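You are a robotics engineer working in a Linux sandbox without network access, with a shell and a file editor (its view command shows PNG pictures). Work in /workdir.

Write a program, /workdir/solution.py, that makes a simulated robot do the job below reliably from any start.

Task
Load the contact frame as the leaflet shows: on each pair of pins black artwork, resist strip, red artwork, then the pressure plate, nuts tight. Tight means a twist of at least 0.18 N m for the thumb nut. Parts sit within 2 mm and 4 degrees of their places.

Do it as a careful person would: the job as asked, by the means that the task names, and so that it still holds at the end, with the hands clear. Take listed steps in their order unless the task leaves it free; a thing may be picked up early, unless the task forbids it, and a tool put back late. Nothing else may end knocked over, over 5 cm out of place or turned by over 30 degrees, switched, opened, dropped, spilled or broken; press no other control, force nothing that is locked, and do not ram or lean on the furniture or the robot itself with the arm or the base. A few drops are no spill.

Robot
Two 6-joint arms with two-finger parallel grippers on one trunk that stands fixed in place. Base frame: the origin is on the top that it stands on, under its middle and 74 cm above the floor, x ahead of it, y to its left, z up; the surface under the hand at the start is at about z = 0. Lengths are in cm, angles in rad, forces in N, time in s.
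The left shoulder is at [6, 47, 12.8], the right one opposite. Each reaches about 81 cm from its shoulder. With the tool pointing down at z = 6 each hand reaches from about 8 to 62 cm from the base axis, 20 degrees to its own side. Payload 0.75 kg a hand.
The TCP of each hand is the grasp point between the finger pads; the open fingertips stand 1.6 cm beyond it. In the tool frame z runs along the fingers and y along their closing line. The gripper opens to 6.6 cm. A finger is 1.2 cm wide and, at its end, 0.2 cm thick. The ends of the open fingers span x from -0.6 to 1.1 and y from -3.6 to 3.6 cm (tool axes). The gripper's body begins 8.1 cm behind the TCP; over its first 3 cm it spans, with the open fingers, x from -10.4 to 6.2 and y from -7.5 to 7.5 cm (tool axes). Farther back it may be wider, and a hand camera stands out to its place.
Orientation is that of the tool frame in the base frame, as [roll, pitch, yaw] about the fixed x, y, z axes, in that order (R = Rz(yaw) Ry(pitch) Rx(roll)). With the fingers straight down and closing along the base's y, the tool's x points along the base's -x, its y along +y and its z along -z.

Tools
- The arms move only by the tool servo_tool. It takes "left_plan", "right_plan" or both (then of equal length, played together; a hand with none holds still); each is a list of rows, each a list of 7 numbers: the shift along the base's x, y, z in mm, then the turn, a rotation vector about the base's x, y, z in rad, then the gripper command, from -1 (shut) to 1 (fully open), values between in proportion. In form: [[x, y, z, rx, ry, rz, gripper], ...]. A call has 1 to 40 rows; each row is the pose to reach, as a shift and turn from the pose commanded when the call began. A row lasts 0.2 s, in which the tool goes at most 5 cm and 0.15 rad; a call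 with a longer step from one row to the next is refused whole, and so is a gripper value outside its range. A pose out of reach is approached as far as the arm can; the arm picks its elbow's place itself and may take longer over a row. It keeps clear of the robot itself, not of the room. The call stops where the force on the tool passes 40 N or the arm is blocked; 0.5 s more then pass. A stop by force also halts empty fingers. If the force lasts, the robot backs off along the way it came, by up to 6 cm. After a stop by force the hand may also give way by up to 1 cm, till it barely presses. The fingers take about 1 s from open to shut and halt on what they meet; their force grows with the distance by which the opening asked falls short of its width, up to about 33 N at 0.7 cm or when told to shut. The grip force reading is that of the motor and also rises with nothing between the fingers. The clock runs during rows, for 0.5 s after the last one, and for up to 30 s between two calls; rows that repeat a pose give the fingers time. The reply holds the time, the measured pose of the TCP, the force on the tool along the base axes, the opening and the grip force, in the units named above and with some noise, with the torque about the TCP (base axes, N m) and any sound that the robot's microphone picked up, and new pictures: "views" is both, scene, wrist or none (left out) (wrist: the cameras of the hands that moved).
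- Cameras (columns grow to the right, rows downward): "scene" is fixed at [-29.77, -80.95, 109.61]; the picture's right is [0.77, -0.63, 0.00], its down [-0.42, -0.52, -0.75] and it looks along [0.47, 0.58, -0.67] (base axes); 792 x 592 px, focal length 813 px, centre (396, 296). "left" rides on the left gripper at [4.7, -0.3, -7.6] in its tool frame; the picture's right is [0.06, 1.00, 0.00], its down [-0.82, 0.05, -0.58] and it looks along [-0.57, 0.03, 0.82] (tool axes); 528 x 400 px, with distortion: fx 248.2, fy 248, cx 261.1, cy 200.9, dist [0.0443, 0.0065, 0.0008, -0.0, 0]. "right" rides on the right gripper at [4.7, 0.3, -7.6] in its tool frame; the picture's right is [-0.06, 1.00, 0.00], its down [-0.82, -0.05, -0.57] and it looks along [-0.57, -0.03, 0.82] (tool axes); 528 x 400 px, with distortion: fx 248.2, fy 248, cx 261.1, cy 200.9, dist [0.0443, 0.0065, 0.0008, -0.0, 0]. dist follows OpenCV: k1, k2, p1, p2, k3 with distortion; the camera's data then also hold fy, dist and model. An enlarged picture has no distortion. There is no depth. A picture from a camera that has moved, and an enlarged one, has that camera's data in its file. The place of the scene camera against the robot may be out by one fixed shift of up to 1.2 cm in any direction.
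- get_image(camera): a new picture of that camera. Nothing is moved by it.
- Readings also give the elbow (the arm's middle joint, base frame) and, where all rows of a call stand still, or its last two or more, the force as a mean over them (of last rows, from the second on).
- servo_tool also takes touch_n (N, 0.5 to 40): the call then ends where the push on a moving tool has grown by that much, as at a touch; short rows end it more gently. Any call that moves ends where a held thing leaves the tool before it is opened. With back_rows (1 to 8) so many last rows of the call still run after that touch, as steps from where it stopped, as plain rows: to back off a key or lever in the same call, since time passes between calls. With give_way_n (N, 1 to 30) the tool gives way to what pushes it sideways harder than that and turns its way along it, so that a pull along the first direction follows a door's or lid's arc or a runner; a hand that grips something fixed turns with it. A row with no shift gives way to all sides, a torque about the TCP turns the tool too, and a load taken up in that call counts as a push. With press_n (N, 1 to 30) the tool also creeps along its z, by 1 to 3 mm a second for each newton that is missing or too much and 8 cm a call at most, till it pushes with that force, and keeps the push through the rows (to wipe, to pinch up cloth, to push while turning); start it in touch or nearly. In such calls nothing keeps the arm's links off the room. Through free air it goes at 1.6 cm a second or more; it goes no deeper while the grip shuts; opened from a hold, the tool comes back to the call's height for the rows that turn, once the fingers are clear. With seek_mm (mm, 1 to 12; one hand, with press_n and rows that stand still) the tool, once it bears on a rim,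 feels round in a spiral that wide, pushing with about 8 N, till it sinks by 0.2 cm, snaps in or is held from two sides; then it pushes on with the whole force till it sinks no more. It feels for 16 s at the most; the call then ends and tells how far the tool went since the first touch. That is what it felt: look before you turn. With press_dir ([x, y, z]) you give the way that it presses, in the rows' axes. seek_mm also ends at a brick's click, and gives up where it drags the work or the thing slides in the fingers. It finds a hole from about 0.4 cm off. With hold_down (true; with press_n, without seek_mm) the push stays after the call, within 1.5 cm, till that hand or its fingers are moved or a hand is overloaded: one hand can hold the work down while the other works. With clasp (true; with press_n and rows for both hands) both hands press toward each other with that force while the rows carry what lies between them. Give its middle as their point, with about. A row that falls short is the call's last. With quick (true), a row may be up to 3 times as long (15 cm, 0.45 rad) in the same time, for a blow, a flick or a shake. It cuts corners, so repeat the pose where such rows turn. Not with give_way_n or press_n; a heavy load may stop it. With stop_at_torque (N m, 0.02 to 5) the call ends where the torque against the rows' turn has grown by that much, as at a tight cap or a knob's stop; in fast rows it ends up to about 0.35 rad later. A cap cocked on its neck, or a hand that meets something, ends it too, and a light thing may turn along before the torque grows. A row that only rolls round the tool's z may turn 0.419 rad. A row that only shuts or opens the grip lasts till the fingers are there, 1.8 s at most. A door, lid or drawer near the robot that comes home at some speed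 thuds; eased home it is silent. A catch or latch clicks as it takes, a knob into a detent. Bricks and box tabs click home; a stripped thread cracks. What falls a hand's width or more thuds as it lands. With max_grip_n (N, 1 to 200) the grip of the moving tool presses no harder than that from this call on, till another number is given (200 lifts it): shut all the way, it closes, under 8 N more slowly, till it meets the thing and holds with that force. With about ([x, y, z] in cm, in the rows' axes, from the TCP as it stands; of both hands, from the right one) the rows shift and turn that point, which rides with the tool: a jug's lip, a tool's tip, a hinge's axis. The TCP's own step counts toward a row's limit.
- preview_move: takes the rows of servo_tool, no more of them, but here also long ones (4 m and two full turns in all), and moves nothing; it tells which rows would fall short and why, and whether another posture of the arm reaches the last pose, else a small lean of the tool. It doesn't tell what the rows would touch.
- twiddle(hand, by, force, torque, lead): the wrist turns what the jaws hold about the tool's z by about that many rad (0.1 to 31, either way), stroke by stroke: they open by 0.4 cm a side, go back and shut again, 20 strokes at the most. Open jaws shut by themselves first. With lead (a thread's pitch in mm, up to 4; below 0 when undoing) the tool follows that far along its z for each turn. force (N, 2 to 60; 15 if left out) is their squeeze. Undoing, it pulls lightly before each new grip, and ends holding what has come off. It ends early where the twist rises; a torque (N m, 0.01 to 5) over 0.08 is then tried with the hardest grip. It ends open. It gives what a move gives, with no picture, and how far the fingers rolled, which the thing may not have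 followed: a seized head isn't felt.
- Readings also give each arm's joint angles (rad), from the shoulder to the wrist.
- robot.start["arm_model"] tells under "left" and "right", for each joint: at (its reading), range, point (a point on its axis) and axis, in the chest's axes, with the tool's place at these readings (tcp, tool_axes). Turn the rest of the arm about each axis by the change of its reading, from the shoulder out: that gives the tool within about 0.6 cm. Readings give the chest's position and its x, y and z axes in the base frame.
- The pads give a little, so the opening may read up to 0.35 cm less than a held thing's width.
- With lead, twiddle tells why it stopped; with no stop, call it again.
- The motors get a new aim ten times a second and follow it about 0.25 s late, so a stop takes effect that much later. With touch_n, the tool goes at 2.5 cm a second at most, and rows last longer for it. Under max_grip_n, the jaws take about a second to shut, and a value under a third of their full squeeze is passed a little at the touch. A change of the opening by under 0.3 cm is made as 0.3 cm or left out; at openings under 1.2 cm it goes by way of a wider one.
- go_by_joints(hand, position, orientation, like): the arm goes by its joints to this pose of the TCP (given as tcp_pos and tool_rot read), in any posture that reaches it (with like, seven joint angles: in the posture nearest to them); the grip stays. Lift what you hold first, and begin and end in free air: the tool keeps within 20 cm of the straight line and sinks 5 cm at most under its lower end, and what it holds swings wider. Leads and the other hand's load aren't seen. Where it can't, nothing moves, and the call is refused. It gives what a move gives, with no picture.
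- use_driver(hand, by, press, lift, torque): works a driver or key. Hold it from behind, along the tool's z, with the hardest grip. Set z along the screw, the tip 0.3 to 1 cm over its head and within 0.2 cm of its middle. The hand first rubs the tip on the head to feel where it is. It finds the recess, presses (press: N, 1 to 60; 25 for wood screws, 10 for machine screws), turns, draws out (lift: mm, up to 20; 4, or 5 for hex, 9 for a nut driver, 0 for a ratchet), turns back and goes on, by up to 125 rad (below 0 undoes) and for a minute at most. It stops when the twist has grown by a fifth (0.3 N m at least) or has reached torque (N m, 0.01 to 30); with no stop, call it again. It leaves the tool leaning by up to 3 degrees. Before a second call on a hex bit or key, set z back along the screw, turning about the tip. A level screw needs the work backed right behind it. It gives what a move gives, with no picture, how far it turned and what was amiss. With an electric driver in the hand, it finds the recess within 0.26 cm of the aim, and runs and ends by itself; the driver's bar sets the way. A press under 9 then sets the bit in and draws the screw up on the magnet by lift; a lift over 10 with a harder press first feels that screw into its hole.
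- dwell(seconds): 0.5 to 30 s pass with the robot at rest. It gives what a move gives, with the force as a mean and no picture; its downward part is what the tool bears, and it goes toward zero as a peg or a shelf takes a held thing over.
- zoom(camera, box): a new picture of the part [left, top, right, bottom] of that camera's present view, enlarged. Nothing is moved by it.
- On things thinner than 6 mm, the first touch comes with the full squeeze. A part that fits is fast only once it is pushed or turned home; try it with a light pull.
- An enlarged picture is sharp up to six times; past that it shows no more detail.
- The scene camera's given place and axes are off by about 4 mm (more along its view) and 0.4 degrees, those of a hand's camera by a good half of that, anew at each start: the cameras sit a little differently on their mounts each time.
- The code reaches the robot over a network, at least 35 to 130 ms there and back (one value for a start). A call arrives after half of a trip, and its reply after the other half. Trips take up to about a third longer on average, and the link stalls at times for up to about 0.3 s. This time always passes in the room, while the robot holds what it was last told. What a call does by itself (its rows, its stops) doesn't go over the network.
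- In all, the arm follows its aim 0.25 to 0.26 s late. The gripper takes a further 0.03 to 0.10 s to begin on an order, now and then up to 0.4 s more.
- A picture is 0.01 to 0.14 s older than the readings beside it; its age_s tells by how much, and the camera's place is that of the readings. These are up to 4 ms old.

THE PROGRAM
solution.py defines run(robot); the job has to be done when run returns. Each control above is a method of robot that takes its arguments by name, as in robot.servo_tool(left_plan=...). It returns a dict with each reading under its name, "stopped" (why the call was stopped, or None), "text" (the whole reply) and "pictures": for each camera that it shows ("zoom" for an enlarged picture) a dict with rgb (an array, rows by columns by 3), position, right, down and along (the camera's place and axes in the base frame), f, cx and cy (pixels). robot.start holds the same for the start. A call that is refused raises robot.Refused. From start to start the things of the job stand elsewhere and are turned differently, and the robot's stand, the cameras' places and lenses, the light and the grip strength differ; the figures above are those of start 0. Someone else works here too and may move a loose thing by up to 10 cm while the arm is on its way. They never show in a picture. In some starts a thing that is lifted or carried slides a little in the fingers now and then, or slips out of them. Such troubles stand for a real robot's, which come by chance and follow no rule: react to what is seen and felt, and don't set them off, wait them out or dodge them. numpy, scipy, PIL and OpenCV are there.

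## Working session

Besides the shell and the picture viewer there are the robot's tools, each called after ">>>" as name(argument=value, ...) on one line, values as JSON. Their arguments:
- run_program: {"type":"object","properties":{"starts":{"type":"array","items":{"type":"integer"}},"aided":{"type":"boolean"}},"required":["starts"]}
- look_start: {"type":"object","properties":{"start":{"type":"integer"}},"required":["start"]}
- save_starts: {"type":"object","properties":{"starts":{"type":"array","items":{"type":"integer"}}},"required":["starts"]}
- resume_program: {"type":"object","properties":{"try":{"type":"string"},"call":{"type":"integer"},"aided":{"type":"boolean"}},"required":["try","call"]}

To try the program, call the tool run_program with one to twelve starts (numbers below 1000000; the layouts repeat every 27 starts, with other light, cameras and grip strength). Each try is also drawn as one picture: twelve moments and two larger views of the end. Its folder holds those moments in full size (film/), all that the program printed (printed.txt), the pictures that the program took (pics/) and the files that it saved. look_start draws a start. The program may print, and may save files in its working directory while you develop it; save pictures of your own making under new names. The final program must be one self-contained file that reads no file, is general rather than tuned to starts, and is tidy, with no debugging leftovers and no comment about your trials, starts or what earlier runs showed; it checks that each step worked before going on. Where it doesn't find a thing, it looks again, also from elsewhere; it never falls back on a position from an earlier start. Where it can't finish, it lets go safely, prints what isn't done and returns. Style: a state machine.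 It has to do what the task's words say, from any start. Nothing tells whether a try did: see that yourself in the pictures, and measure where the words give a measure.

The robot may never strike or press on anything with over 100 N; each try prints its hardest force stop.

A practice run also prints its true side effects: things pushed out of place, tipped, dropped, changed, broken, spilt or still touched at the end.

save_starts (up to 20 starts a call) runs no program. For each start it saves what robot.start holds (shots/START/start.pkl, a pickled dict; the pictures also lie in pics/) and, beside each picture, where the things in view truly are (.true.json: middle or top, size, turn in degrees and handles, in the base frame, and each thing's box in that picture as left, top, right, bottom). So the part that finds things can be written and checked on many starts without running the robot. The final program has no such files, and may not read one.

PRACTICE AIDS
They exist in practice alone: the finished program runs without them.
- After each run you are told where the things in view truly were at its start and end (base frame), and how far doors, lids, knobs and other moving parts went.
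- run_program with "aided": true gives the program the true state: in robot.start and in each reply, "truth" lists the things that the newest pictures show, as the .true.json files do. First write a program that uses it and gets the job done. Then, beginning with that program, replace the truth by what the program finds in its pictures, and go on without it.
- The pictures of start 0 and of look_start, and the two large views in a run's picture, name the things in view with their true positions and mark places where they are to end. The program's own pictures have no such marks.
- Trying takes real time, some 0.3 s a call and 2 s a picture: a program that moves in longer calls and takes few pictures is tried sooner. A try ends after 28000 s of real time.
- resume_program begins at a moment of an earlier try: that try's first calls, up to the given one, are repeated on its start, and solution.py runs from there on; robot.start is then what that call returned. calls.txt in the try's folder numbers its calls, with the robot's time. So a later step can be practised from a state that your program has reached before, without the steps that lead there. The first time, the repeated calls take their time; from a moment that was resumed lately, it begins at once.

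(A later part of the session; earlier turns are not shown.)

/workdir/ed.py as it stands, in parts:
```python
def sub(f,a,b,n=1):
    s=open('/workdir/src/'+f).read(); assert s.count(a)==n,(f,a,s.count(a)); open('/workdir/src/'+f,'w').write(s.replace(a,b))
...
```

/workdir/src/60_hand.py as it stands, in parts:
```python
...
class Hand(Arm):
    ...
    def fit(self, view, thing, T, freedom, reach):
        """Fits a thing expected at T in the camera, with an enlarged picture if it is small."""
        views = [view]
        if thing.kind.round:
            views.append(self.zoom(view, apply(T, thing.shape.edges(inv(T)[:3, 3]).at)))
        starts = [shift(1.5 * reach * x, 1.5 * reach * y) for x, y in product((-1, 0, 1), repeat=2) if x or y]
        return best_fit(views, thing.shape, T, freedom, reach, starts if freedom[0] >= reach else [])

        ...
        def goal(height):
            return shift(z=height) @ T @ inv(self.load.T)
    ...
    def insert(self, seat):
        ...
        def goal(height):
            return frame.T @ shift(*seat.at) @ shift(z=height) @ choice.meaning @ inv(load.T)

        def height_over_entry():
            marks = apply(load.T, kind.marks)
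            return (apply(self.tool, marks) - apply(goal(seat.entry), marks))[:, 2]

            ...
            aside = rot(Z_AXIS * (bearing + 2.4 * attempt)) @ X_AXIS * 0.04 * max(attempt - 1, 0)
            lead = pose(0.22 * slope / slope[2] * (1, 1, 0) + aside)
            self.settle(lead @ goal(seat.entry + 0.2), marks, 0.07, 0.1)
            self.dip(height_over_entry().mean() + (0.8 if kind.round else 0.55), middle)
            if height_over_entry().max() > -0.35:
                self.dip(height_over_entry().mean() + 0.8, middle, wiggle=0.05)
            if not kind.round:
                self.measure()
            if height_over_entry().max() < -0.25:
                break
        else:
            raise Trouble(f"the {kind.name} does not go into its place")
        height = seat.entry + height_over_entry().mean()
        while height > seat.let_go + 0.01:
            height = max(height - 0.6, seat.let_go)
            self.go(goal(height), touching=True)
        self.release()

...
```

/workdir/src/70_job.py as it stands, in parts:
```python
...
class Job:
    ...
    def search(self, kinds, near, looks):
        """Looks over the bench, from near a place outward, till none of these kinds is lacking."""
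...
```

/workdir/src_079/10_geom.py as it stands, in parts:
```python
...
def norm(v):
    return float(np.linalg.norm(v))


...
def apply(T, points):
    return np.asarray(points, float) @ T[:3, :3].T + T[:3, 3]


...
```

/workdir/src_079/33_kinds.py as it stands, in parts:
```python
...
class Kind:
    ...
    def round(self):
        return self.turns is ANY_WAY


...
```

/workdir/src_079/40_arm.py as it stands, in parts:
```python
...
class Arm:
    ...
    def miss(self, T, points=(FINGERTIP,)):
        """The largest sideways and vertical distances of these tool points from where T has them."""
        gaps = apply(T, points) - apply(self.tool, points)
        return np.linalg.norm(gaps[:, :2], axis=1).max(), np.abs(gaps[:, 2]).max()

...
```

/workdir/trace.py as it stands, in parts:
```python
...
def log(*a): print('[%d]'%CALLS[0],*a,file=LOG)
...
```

View /workdir/v/a.png

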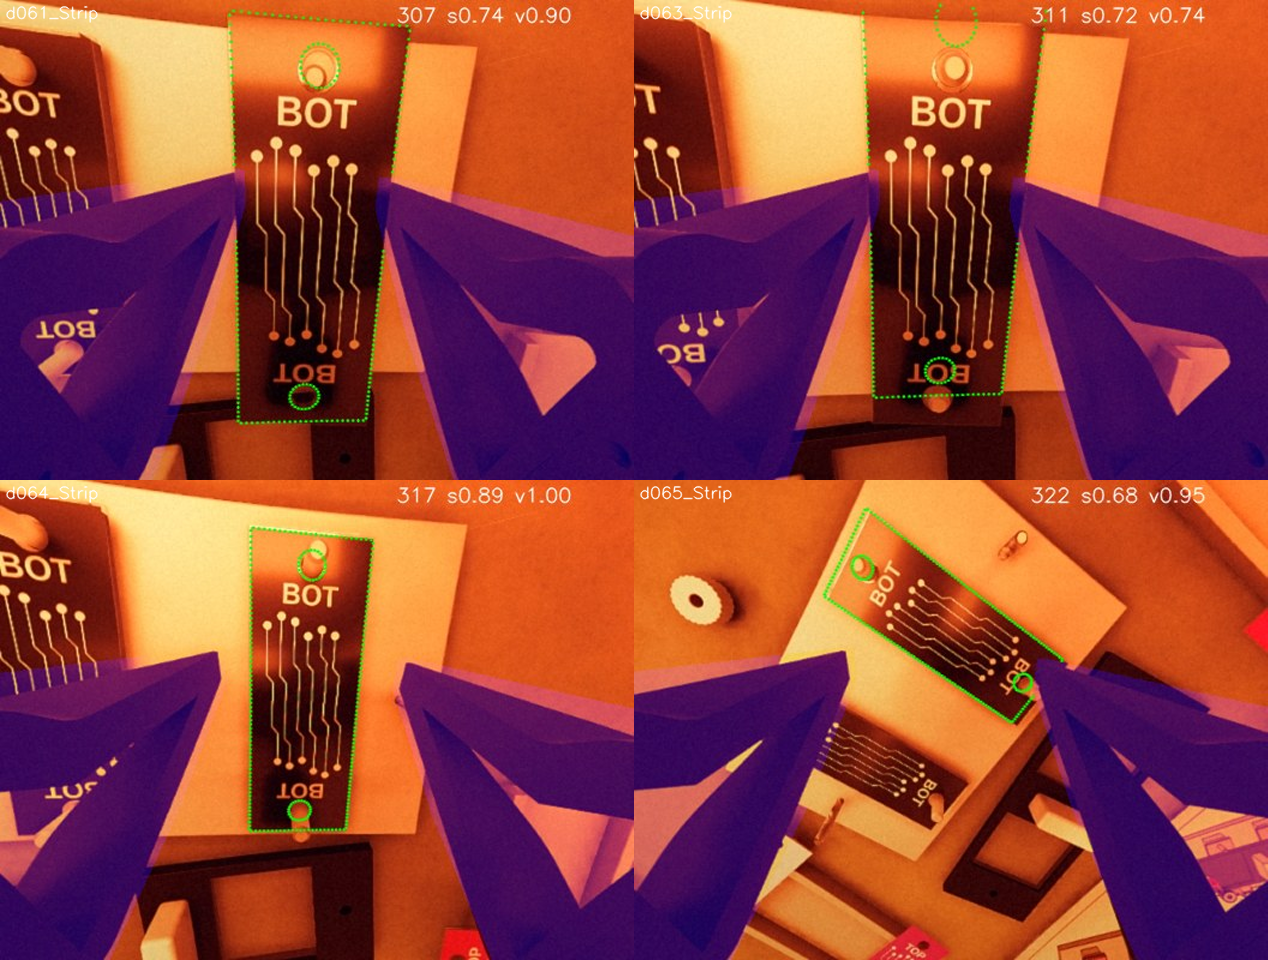

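```bash
cd /workdir && sed -n '/^class Fit/,$p' src/20_edges.py; sed -n '/^def fit_shape/,$p' src/20_edges.py | head -0; cat src/35_search.py
```

```text
class Fit:
    T: np.ndarray           # the shape's pose in camera axes
    shown: float            # share of its edges that lie in the pictures
    support: float          # share of those that the pictures confirm
    covariance: np.ndarray  # of shift and turn, in the shape's own axes

    def confirms(self, shown, support=0.7):
        return self.shown > shown and self.support > support

    @property
    def spread(self):
        """How uncertain the shape's place is, across the line of sight."""
        across = np.cross(np.eye(3), unit(inv(self.T)[:3, 3]))
        return float(np.sqrt(np.trace(across @ self.covariance[:3, :3] @ across.T)))


def fit_shape(views, shape, T, freedom, reach):
    """Moves a shape, from pose T in camera axes, onto its edges in views from one camera place.

    freedom gives the expected deviation along and about the shape's own axes,
    reach how far edges are sought at first (cm, at the shape).
    """
    anchor, prior = T, np.diag(1 / np.asarray(freedom, float) ** 2)
    for reach in np.geomspace(reach, 0.07, round(1.6 * np.log(reach / 0.07)) + 1):
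        edges, found = seen_edges(shape, inv(T)[:3, 3]), []
        for view in views:
            pixels, normal, shown = project_edges(view, edges, T)
            if shown.sum() < 3:
                continue
            part = edges.only(shown)
            scale = view.f[0] / np.median(apply(T, part.at)[:, 2])
            width = max(2.0, np.ceil(reach * scale))
            offsets, credit = edge_candidates(view, pixels[shown], normal[shown], part.tone, width)
            base = (pixels[shown] * normal[shown]).sum(1)
            noise = 0.35 + 0.004 * scale
            found.append((view, part, normal[shown], base[:, None] + offsets, credit, width, noise))
        if not found:
            return Fit(T, 0.0, 0.0, np.linalg.inv(prior))
        for narrowing in (0.6, 0.45, 0.33, 0.25, 0.2):
            off = inv(anchor) @ T
            information = prior.copy()
            pull = -prior @ np.r_[off[:3, 3], rot_vector(off[:3, :3])]
            support, count = 0.0, 0
            for view, part, normal, targets, credit, width, noise in found:
                points = apply(T, part.at)
                miss = targets - (view.pixels(points) * normal).sum(1)[:, None]
                sigma = max(width * narrowing, 1.6 * noise)
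                share = credit * np.exp(-0.5 * (miss / sigma) ** 2)
                share /= share.sum(1, keepdims=True) + 0.15
                nf = normal * view.f / points[:, 2:]
                slope = np.c_[nf, -(nf * points[:, :2]).sum(1) / points[:, 2]] @ T[:3, :3]
                J = np.c_[slope, np.cross(part.at, slope)]
                weight = part.weight / max(sigma, 2.5 * noise) ** 2
                information += (J * (share.sum(1) * weight)[:, None]).T @ J
                pull += J.T @ ((share * miss).sum(1) * weight)
                support += (credit * (np.abs(miss) < 3 * noise)).max(1) @ part.weight
                count += part.weight.sum()
            step = np.linalg.solve(information, pull)
            T = T @ pose(step[:3], rot(step[3:]))
    return Fit(T, count / edges.weight.sum() / len(views), support / count, np.linalg.inv(information))


def best_fit(views, shape, T, freedom, reach, starts, sure=0.8):
    """The fit from pose T or, where that is doubtful, a clearly better one from other starts (own axes)."""
    fit = fit_shape(views, shape, T, freedom, reach)
    if fit.support > sure:
        return fit
    others = [fit_shape(views, shape, T @ start, freedom, reach) for start in starts]
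    better = [other for other in others if other.support > fit.support + 0.05 and other.shown > 0.6 * fit.shown]
    return max(better, key=lambda other: other.support, default=fit)
# ---------------------------------------------------------------------------
# Searching a picture for a shape that may lie anywhere on the bench
# ---------------------------------------------------------------------------


def colours_inside(view, shape, T):
    """The colours just inside a shape's outline, and how red the picture's bright parts are."""
    edges = seen_edges(shape, inv(T)[:3, 3])
    edges = edges.only((edges.tone == edges.tone[0]).all(1) & (np.abs(edges.along[:, 2]) < 0.1))
    edges = edges.only(project_edges(view, edges, T)[2])
    pixels = view.pixels(apply(T, edges.at + 0.45 * edges.inward))
    colours = view.sample(pixels[None])[0] if len(pixels) else np.full((1, 3), np.nan)
    return colours, np.percentile(view.rgb[::4, ::4, 0], 90)


def colour_of(view, shape, T):
    """Whether the picture is dark, red or bright just inside a shape's outline."""
    colours, light = colours_inside(view, shape, T)
    red, green, blue = np.median(colours, axis=0)
    if red < 0.75 * light:
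        return DARK if green < 0.4 * red + 6 else None
    if green < 0.55 * red and blue > 0.85 * green - 22:
        return RED
    return BRIGHT if green > 0.44 * red else None


def is_partly_dark(view, shape, T):
    colours, light = colours_inside(view, shape, T)
    return np.mean(colours[:, 0] < 0.6 * light) > 0.15


def at_rest(kind, camera, fit):
    """The pose that a fit gives, laid flat along the line of sight where that agrees with it."""
    T, eye = camera @ fit.T, camera[:3, 3]
    top = apply(T, (0, 0, kind.height))
    doubt = norm(top - eye) if kind.holds else np.inf
    for rest in kind.rests:
        if abs(T[2, 3] - rest) < 0.03 * doubt and tilt_of(T) < 0.004 * doubt:
            top = eye + (top - eye) * (eye[2] - rest - kind.height) / (eye[2] - top[2])
            return flat_pose(*top[:2], rest, yaw_of(T))
    return T


class Overhead:
    """A part of the bench as one view shows it, redrawn from straight above.

    With askew, parts are also sought that have fallen onto other things.
    """
    STEP, WAYS = 0.2, 24
    RISE = 2.6
    TUMBLES = [shift(z=z) @ pose(R=rot(np.array(tilt) * DEG)) for z in (0.0, RISE / 2, RISE)
               for tilt in ((0, 0, 0), (20, 0, 0), (-20, 0, 0), (0, 14, 0), (0, -14, 0))]

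    def __init__(self, view, camera, middle, half, askew=False):
        self.view, self.camera, self.askew = view, camera, askew
        spans = [np.arange(centre - half, centre + half, self.STEP) for centre in middle[:2]]
        self.grid = np.stack(np.meshgrid(*spans), -1)
        self.levels = {}

    def level(self, height):
        """Colour slopes along x and y of what lies at this height, and where the view shows it."""
        if height not in self.levels:
            points = apply(inv(self.camera), np.insert(self.grid, 2, height, axis=2))
            pixels = self.view.pixels(points)
            image = self.view.sample(pixels)
            slopes = [cv2.Sobel(image, cv2.CV_32F, dx, 1 - dx) / 8 for dx in (1, 0)]
            self.levels[height] = slopes, self.view.shows(pixels) & (points[..., 2] > 1)
        return self.levels[height]

    def edge_map(self, heights, tone, way):
        """From 0 to 1: is there such an edge nearby, with its inside toward this way?"""
        angle, maps = way * 2 * np.pi / self.WAYS, []
        cos, sin = np.float32(np.cos(angle)), np.float32(np.sin(angle))
        for height in heights:
            (dx, dy), shown = self.level(height)
            across, along = dx * cos + dy * sin, dy * cos - dx * sin
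            if any(tone):
                across, along = across @ np.float32(tone), np.abs(along @ np.float32(tone))
            else:
                across, along = (np.sqrt((v * v) @ np.ones(3, np.float32)) for v in (across, along))
            strength = np.maximum(across - 1.5 * along, 0)
            maps.append(np.where(shown, strength / (strength + 2 + 0.5 * along), np.float32(0.25)))
        return cv2.dilate(np.max(maps, axis=0), np.ones((2, 2), np.uint8))

    def matches(self, like):
        """The poses at which the level edges of a thing like this match best."""
        kind, edges = like.kind, seen_edges(like.shape, 1000 * Z_AXIS)
        level = np.flatnonzero(np.abs(edges.along[:, 2]) < 0.1)
        edges = edges.only(level[::max(1, len(level) // 60)])
        heights, match = kind.levels, kind.match
        if self.askew and kind.holds:
            heights, match = heights + (heights[-1] + self.RISE,), 0.8 * match
        pad, (rows, columns) = int(kind.size / self.STEP) + 2, self.grid.shape[:2]
        best, best_yaw, maps = np.zeros((rows, columns), np.float32), np.zeros((rows, columns)), {}
        for yaw in yaw_of(like.T) + np.linspace(-kind.swing, kind.swing, int(5 * kind.swing * kind.size) + 1):
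            turned, score = edges.placed(turn(Z_AXIS, yaw)), np.zeros_like(best)
            ways = np.arctan2(turned.inward[:, 1], turned.inward[:, 0]) * self.WAYS / (2 * np.pi)
            cells = np.rint(turned.at[:, :2] / self.STEP).astype(int) + pad
            for (x, y), tone, way in zip(cells, edges.tone, np.rint(ways).astype(int) % self.WAYS):
                key = (tuple(tone), way)
                if key not in maps:
                    maps[key] = np.pad(self.edge_map(heights, *key), pad, constant_values=0.25)
                score += maps[key][y:y + rows, x:x + columns]
            best_yaw[score > best] = yaw
            best = np.maximum(best, score)
        for _ in range(8):
            row, column = np.unravel_index(best.argmax(), best.shape)
            if best[row, column] > match * len(edges.at):
                yield flat_pose(*self.grid[row, column], np.mean(kind.rests), best_yaw[row, column])
            cv2.circle(best, (int(column), int(row)), int(2.0 / self.STEP), 0, -1)

    def find(self, like, shown=0.72):
        """The fits of the things like this one that the view shows, the best first."""
        kind, reach = like.kind, max(0.6, 0.25 * like.kind.size - 3)
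        starts = self.TUMBLES if self.askew and kind.holds else []
        starts = starts[::5] if kind.round else starts
        fits = [best_fit([self.view], like.shape, inv(self.camera) @ T, kind.play, reach, starts)
                for T in self.matches(like)]
        fits = sorted((fit for fit in fits if fit.support > kind.support and fit.shown > shown / 2),
                      key=lambda fit: -fit.support)

        def stands_alone(k):
            sight = unit(fits[k].T[:3, 3])
            return all(norm(np.cross(other.T[:3, 3], sight)) > 0.5 * kind.size + 1 for other in fits[:k])

        return [fit for k, fit in enumerate(fits) if fit.shown > shown and fit.spread < 0.5 and stands_alone(k)
                and kind.colour in (None, colour_of(self.view, like.shape, fit.T))]

    def things(self, kind):
        """All things of a kind that the view shows. Pins are sought in the sockets of their holder."""
        if kind is not PIN:
            return [Thing(kind, at_rest(kind, self.camera, fit), spread=fit.spread)
                    for fit in self.find(Thing(kind, np.eye(4)))]
        found = []
        for holder in self.things(HOLDER):
            pins = [Thing(PIN, holder.T @ shift(*at), spread=holder.spread) for at in Holder.sockets]
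            fits = [fit_shape([self.view], pin.shape, inv(self.camera) @ pin.T, 0.15 * np.array(PIN.play), 0.3)
                    for pin in pins]
            pins = [pin for pin, fit in zip(pins, fits)
                    if fit.confirms(0.7, 0.6) and colour_of(self.view, pin.shape, fit.T) is BRIGHT]
            found += [holder] + pins if pins else []
        return found
```

```bash
cd /workdir && cat > /tmp/jump.py <<'E'
import re,glob,sys
import numpy as np
for r in sys.argv[1:]:
  for f in sorted(glob.glob(f'runs/{r}_start*/log.txt')):
    st=None;prev=''
    for l in open(f):
        m=re.match(r'\[\d+\] ([A-Z_]+) t=',l)
        if m: st=m[1]
        m=re.search(r'fit (d\d+) (Strip|Plate) s(\S+) v(\S+) d(\d+) \[([^\]]*)\] \[([^\]]*)\]',l)
        if m and st=='PLACE':
            t=np.array(m[6].split(),float); a=np.array(m[7].split(),float)
            if np.abs(t[:2]).max()>0.25: print(f.split('/')[1],l.strip(),'AFTER DIP' if 'dip' in prev else '')
        if 'go [' not in l and 'preview' not in l: prev=l
E
python3 /tmp/jump.py 056 057 080 081
```

```text
081_start113 [311]    fit d063 Strip s0.72 v0.74 d10 [ 1.03 -0.01 -0.04] [ 0.91 -0.87  0.13] AFTER DIP
```

```bash
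cd /workdir && cat > /tmp/dips.py <<'E'
import re,glob,sys,json
import numpy as np
from collections import defaultdict
D=defaultdict(list);N=defaultdict(list)
for r in sys.argv[1:]:
  for f in sorted(glob.glob(f'runs/{r}_start*/log.txt')):
    st=None;last=None;n=0
    for l in open(f):
        m=re.match(r"\[\d+\] ([A-Z_]+) t=\S+ \w+ (?:\('([^']*)', \(([^)]*)\))?",l)
        if m:
            if st=='PLACE' and m[1]=='CHECK' and last is not None:
                p=np.array(last)[:,:2]; at=np.array(eval(seat[1]))[:2]
                if len(p)==1: g=np.linalg.norm(p-at)
                else:
                    ref=np.array([[5.6,0],[-5.6,0]]) if 'plate' not in seat[0] else np.array([[0,10],[0,-10]])
                    g=min(np.linalg.norm(p-at-s*ref,axis=1).max() for s in(1,-1))
                D[seat[0]].append(g);N[seat[0]].append(n)
            st=m[1];seat=(m[2],m[3]);last=None;n=0
        m=re.search(r'dip \S+ mark(.*)',l)
        if m: last=json.loads(m[1]);n+=1
for k,v in D.items(): print(k,len(v),np.percentile(v,[50,90,99,100]).round(2),np.bincount(N[k]))
E
python3 /tmp/dips.py 056 057 080 081
```

```text
register pin 176 [0.06 0.11 0.16 0.18] [  0 133  36   4   0   1   1   1]
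black artwork 88 [0.12 0.19 0.23 0.24] [ 0 75 12  1]
resist strip 88 [0.12 0.18 0.25 0.33] [ 0 76 12]
red artwork 86 [0.11 0.2  0.27 0.36] [ 0 74 10  2]
pressure plate 43 [0.11 0.14 0.18 0.19] [ 0 25 18]
thumb nut 86 [0.07 0.13 0.18 0.19] [ 0 81  5]
```

```bash
cd /workdir && cat > /tmp/e.py <<'E'
from ed import *
sub('20_edges.py','''    better = [other for other in others if other.support > fit.support + 0.05 and other.shown > 0.6 * fit.shown]
''','''    better = [other for other in others
              if other.support > fit.support + 0.05 and other.support * other.shown > fit.support * fit.shown]
''')
sub('60_hand.py','''            if height_over_entry().max() < -0.25:
                break''','''            if height_over_entry().max() < -0.25 and self.miss(goal(0.0), apply(load.T, kind.marks))[0] < 0.6:
                break''')
E
PYTHONPATH=. python3 /tmp/e.py; ./mk.sh devlib.py trace.py; for s in 115 116 118; do grep -v preview runs/081_start$s/log.txt | grep -B9 -A16 TROUBLE | cut -c1-170; echo; done
```

```text
2148 solution.py
[447] CHECK t=476 left ('red artwork', (0, 5.0, 2.9)) 
[449]    fit d096 Strip s0.77 v1.00 d14 [-0.05  0.07 -0.06] [-0.36 -0.29 -0.28]
[449] FIND_PART t=477 left ('pressure plate', (0, 0, 3.1999999999999997)) 
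[449] PICK t=477 left ('pressure plate', (0, 0, 3.1999999999999997)) pressure plate(10.6,23.7,0.00|-9)
[450]    first_allowed left n2 k0 cost0.2 tips[10.6 23.7  1.3] head-9 lean15
[454]    fit d097 Plate s0.97 v0.71 d20 [-0.04 -0.01  0.03] [-0.02  0.55 -0.22]
[457]    fit d098 Plate s0.08 v0.67 d15 [ 0.06 -0.03  0.01] [-0.03 -0.06 -0.5 ]
[457]    sight RAISED the pressure plate is not seen at [10.6 23.7  0. ]
[457] RECOVER t=483 left ('pressure plate', (0, 0, 3.1999999999999997)) pressure plate(10.6,23.7,0.00|-9)
[457] TROUBLE the pressure plate is not seen at [10.6 23.7  0. ]
[459] FIND_PART t=486 left ('pressure plate', (0, 0, 3.1999999999999997)) 
[460]    first_allowed left n23 k0 cost0.1 tips[10.5 23.5 21.6] head-30 lean15
[464]    things pressure plate(4.1,23.7,0.00|-7)
[464] PICK t=490 left ('pressure plate', (0, 0, 3.1999999999999997)) pressure plate(4.1,23.7,0.00|-7)
[465]    first_allowed left n1 k0 cost0.9 tips[ 4.1 23.7  1.3] head-7 lean25
[468]    fit d099 Plate s0.96 v0.67 d20 [-0.02  0.06  0.01] [-0.05  0.44 -0.04]
[471]    fit d100 Plate s0.94 v0.65 d15 [ 0.   -0.02  0.03] [-0.04  0.51  0.07]
[472]    settle miss 0.04 0.01
[473]    settle miss 0.04 0.01
[474]    set_fingers (0, 200.0) -> 1.57 tips[ 4.18 23.78  1.24]
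[479]    fit d101 Plate s0.97 v0.44 d12 [ 0.02 -0.04  0.08] [-1.47  0.21 -0.04]
[479] PLACE t=506 left ('pressure plate', (0, 0, 3.1999999999999997)) 
[480]    first_allowed left n2 k0 cost0.1 tips[29.8 18.6  4.5] head1 lean25
[484]    fit d102 Plate s0.91 v0.44 d12 [ 0.01  0.02 -0.09] [ 0.62 -1.05 -0.23]
[484]    fit d103 Frame s0.74 v0.23 d23 [-0.01  0.06 -0.04] [-0.01  0.    0.03]
[487]    fit d104 Plate s0.93 v0.44 d12 [ 0.  0. -0.] [0.   0.08 0.  ]

[297] FIND_PART t=331 left ('resist strip', (0, -5.0, 2.6999999999999997)) 
[297] PICK t=331 left ('resist strip', (0, -5.0, 2.6999999999999997)) resist strip(32.6,-4.8,1.40|90)
[298]    first_allowed left n11 k0 cost0.8 tips[32.6 -6.8  1. ] head90 lean20
[302]    fit d061 Strip s1.00 v1.00 d18 [-0.05  0.01 -0.02] [ 0.04 -0.32  0.07]
[305]    fit d062 Strip s0.99 v1.00 d12 [-0.  0. -0.] [-0.02 -0.27  0.02]
[305]    settle miss 0.09 0.30
[306]    settle miss 0.06 0.03
[307]    set_fingers (0, 15.0) -> 4.94 tips[32.68 -6.81  0.92]
[312] RECOVER t=346 left ('resist strip', (0, -5.0, 2.6999999999999997)) resist strip(32.6,-4.8,1.40|90)
[312] TROUBLE the resist strip has left the fingers
[314]    set_fingers (1.5, None) -> 1.5 tips[32.85 -6.95  4.58]
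[315] FIND_PART t=350 left ('resist strip', (0, -5.0, 2.6999999999999997)) 
[316]    first_allowed left n8 k0 cost1.5 tips[32.7  0.9 21.1] head90 lean30
[319]    things resist strip(32.6,-5.0,1.40|-90)
[319] PICK t=354 left ('resist strip', (0, -5.0, 2.6999999999999997)) resist strip(32.6,-5.0,1.40|-90)
[320]    first_allowed left n11 k0 cost2.0 tips[32.6 -7.   1. ] head90 lean20
[323]    fit d063 Strip s1.00 v1.00 d18 [-0.01  0.    0.01] [-0.05  0.32 -0.01]
[326]    fit d064 Strip s0.99 v1.00 d12 [ 0.02 -0.01 -0.02] [ 0.02  0.34 -0.02]
[326]    settle miss 0.03 0.30
[327]    settle miss 0.02 0.00
[328]    set_fingers (0, 15.0) -> 4.94 tips[32.61 -7.08  0.94]
[333]    fit d065 Strip s0.97 v0.90 d10 [-0.01 -0.    0.08] [ 0.19  0.3  -0.27]
[333] PLACE t=368 left ('resist strip', (0, -5.0, 2.6999999999999997)) 
[334]    first_allowed left n2 k0 cost1.2 tips[29.2 13.6  3. ] head0 lean21
[338]    fit d066 Strip s0.89 v0.90 d10 [-0.02  0.01  0.01] [-0.14 -0.08 -0.04]
[338]    fit d067 Frame s0.90 v0.23 d21 [ 0.01  0.03 -0.02] [ 0.1   0.05 -0.15]

[276]       go [ 0.01 -0.03 -0.41] dq[  0.4  17.  -20.9  -2.4  14.5   3.5] lead[ -7.5 -20.   21.5  13.8 -25.6 -11.5] q[0.97 0.92 0.84 0.22 1.13 2.24]
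[276]       go [ 0.05 -0.16  0.65] dq[-0.  -8.2 -3.8  2.9  1.7 -1.4] lead[ -5.5 -57.   17.    9.9 -20.8  -8.8] q[0.97 0.89 0.86 0.22 1.12 2.23]
[276]       go [-0.05  0.16 -0.26] dq[ -0.   -9.   26.4  -0.  -20.1   1.4] lead[ -5.2   0.8 -12.    6.2   0.5  -3.2] q[0.97 0.89 0.89 0.22 1.1  2.23]
[276]       go [-0.08  0.22 -0.13] dq[ 0.2 -6.5 15.3 -3.5 -4.7 -0.5] lead[ -5.2   4.1 -32.2  10.8   7.2  -8.7] q[0.97 0.89 0.88 0.22 1.11 2.23]
[276]       go [0.03 0.04 0.1 ] dq[ 0.1 -0.9 -2.2 -3.5  3.6 -0. ] lead[ -4.9   2.  -21.8  14.4   0.7  -7.3] q[0.97 0.9  0.86 0.22 1.12 2.23]
[277]    set_fingers (0, 15.0) -> 4.95 tips[38.85 -5.6   1.24]
[277]    RISE [ 0.03 -0.08  0.14] sides [-0.56  1.02 -0.94  1.52  0.74 -0.51] fric [ 3.5 18.8  7.4  2.5  4.6  3.8]
[280] REPLY stopped in row 1 (left hand): the held thing left the tool; the commanded pose is now the measured one []
[280] RECOVER t=322 left ('black artwork', (0, -5.0, 2.4)) black artwork(39.2,-3.6,1.40|79)
[280] TROUBLE the left hand stopped: stopped in row 1 (left hand): the held thing left the tool; the commanded pose is now the measured one
[282]    set_fingers (1.57, None) -> 1.56 tips[38.94 -5.92  5.03]
[283] FIND_PART t=325 left ('black artwork', (0, -5.0, 2.4)) 
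[284]    first_allowed left n5 k0 cost1.5 tips[39.3  2.3 21.2] head90 lean30
[287]    things black artwork(39.2,-3.8,1.40|79)
[287] PICK t=329 left ('black artwork', (0, -5.0, 2.4)) black artwork(39.2,-3.8,1.40|79)
[288]    first_allowed left n16 k0 cost2.2 tips[38.8 -5.8  1. ] head79 lean30
[291]    fit d049 Strip s0.99 v1.00 d18 [-0.02 -0.   -0.17] [-0.81 -0.48  0.15]
[294]    fit d050 Strip s0.92 v1.00 d12 [-0.02  0.02 -0.11] [-0.24 -0.26 -0.11]
[295]    settle miss 0.09 0.33
[299]    settle miss 0.15 0.16
[299]       go [-0.11  0.01  0.24] dq[ 1.4 -9.6 11.2  2.1 -6.3  1.1] lead[ 3.1 24.8 -8.7  3.8  4.3 -2.4] q[0.93 0.82 1.07 0.43 0.92 2.04]
[299]       go [ 0.03 -0.07  0.24] dq[-1.2 -1.5 -3.8  4.4  3.3 -5.1] lead[ -1.4  21.1 -16.7  -4.7   7.    3.1] q[0.93 0.83 1.05 0.44 0.93 2.03]
[299]       go [-0.07  0.02 -0.22] dq[  1.3  -1.1  10.    1.6 -10.8  -1.1] lead[  3.2  21.  -13.5  -4.6  10.    6.5] q[0.93 0.83 1.07 0.43 0.91 2.04]
[299]       go [ 0.15 -0.01  0.16] dq[-2.4  0.  -4.5  1.4  2.6  0.7] lead[ -0.1  20.2 -19.6  -5.2  11.2   5.3] q[0.92 0.83 1.05 0.43 0.93 2.04]
[300]    set_fingers (0, 15.0) -> 4.97 tips[38.99 -5.93  1.37]
[300]    RISE [ 0.07 -0.1   0.21] sides [-0.32  1.02 -0.72 -1.29  0.81  0.84] fric [ 3.5 18.9  7.3  2.7  4.2  3.7]
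```

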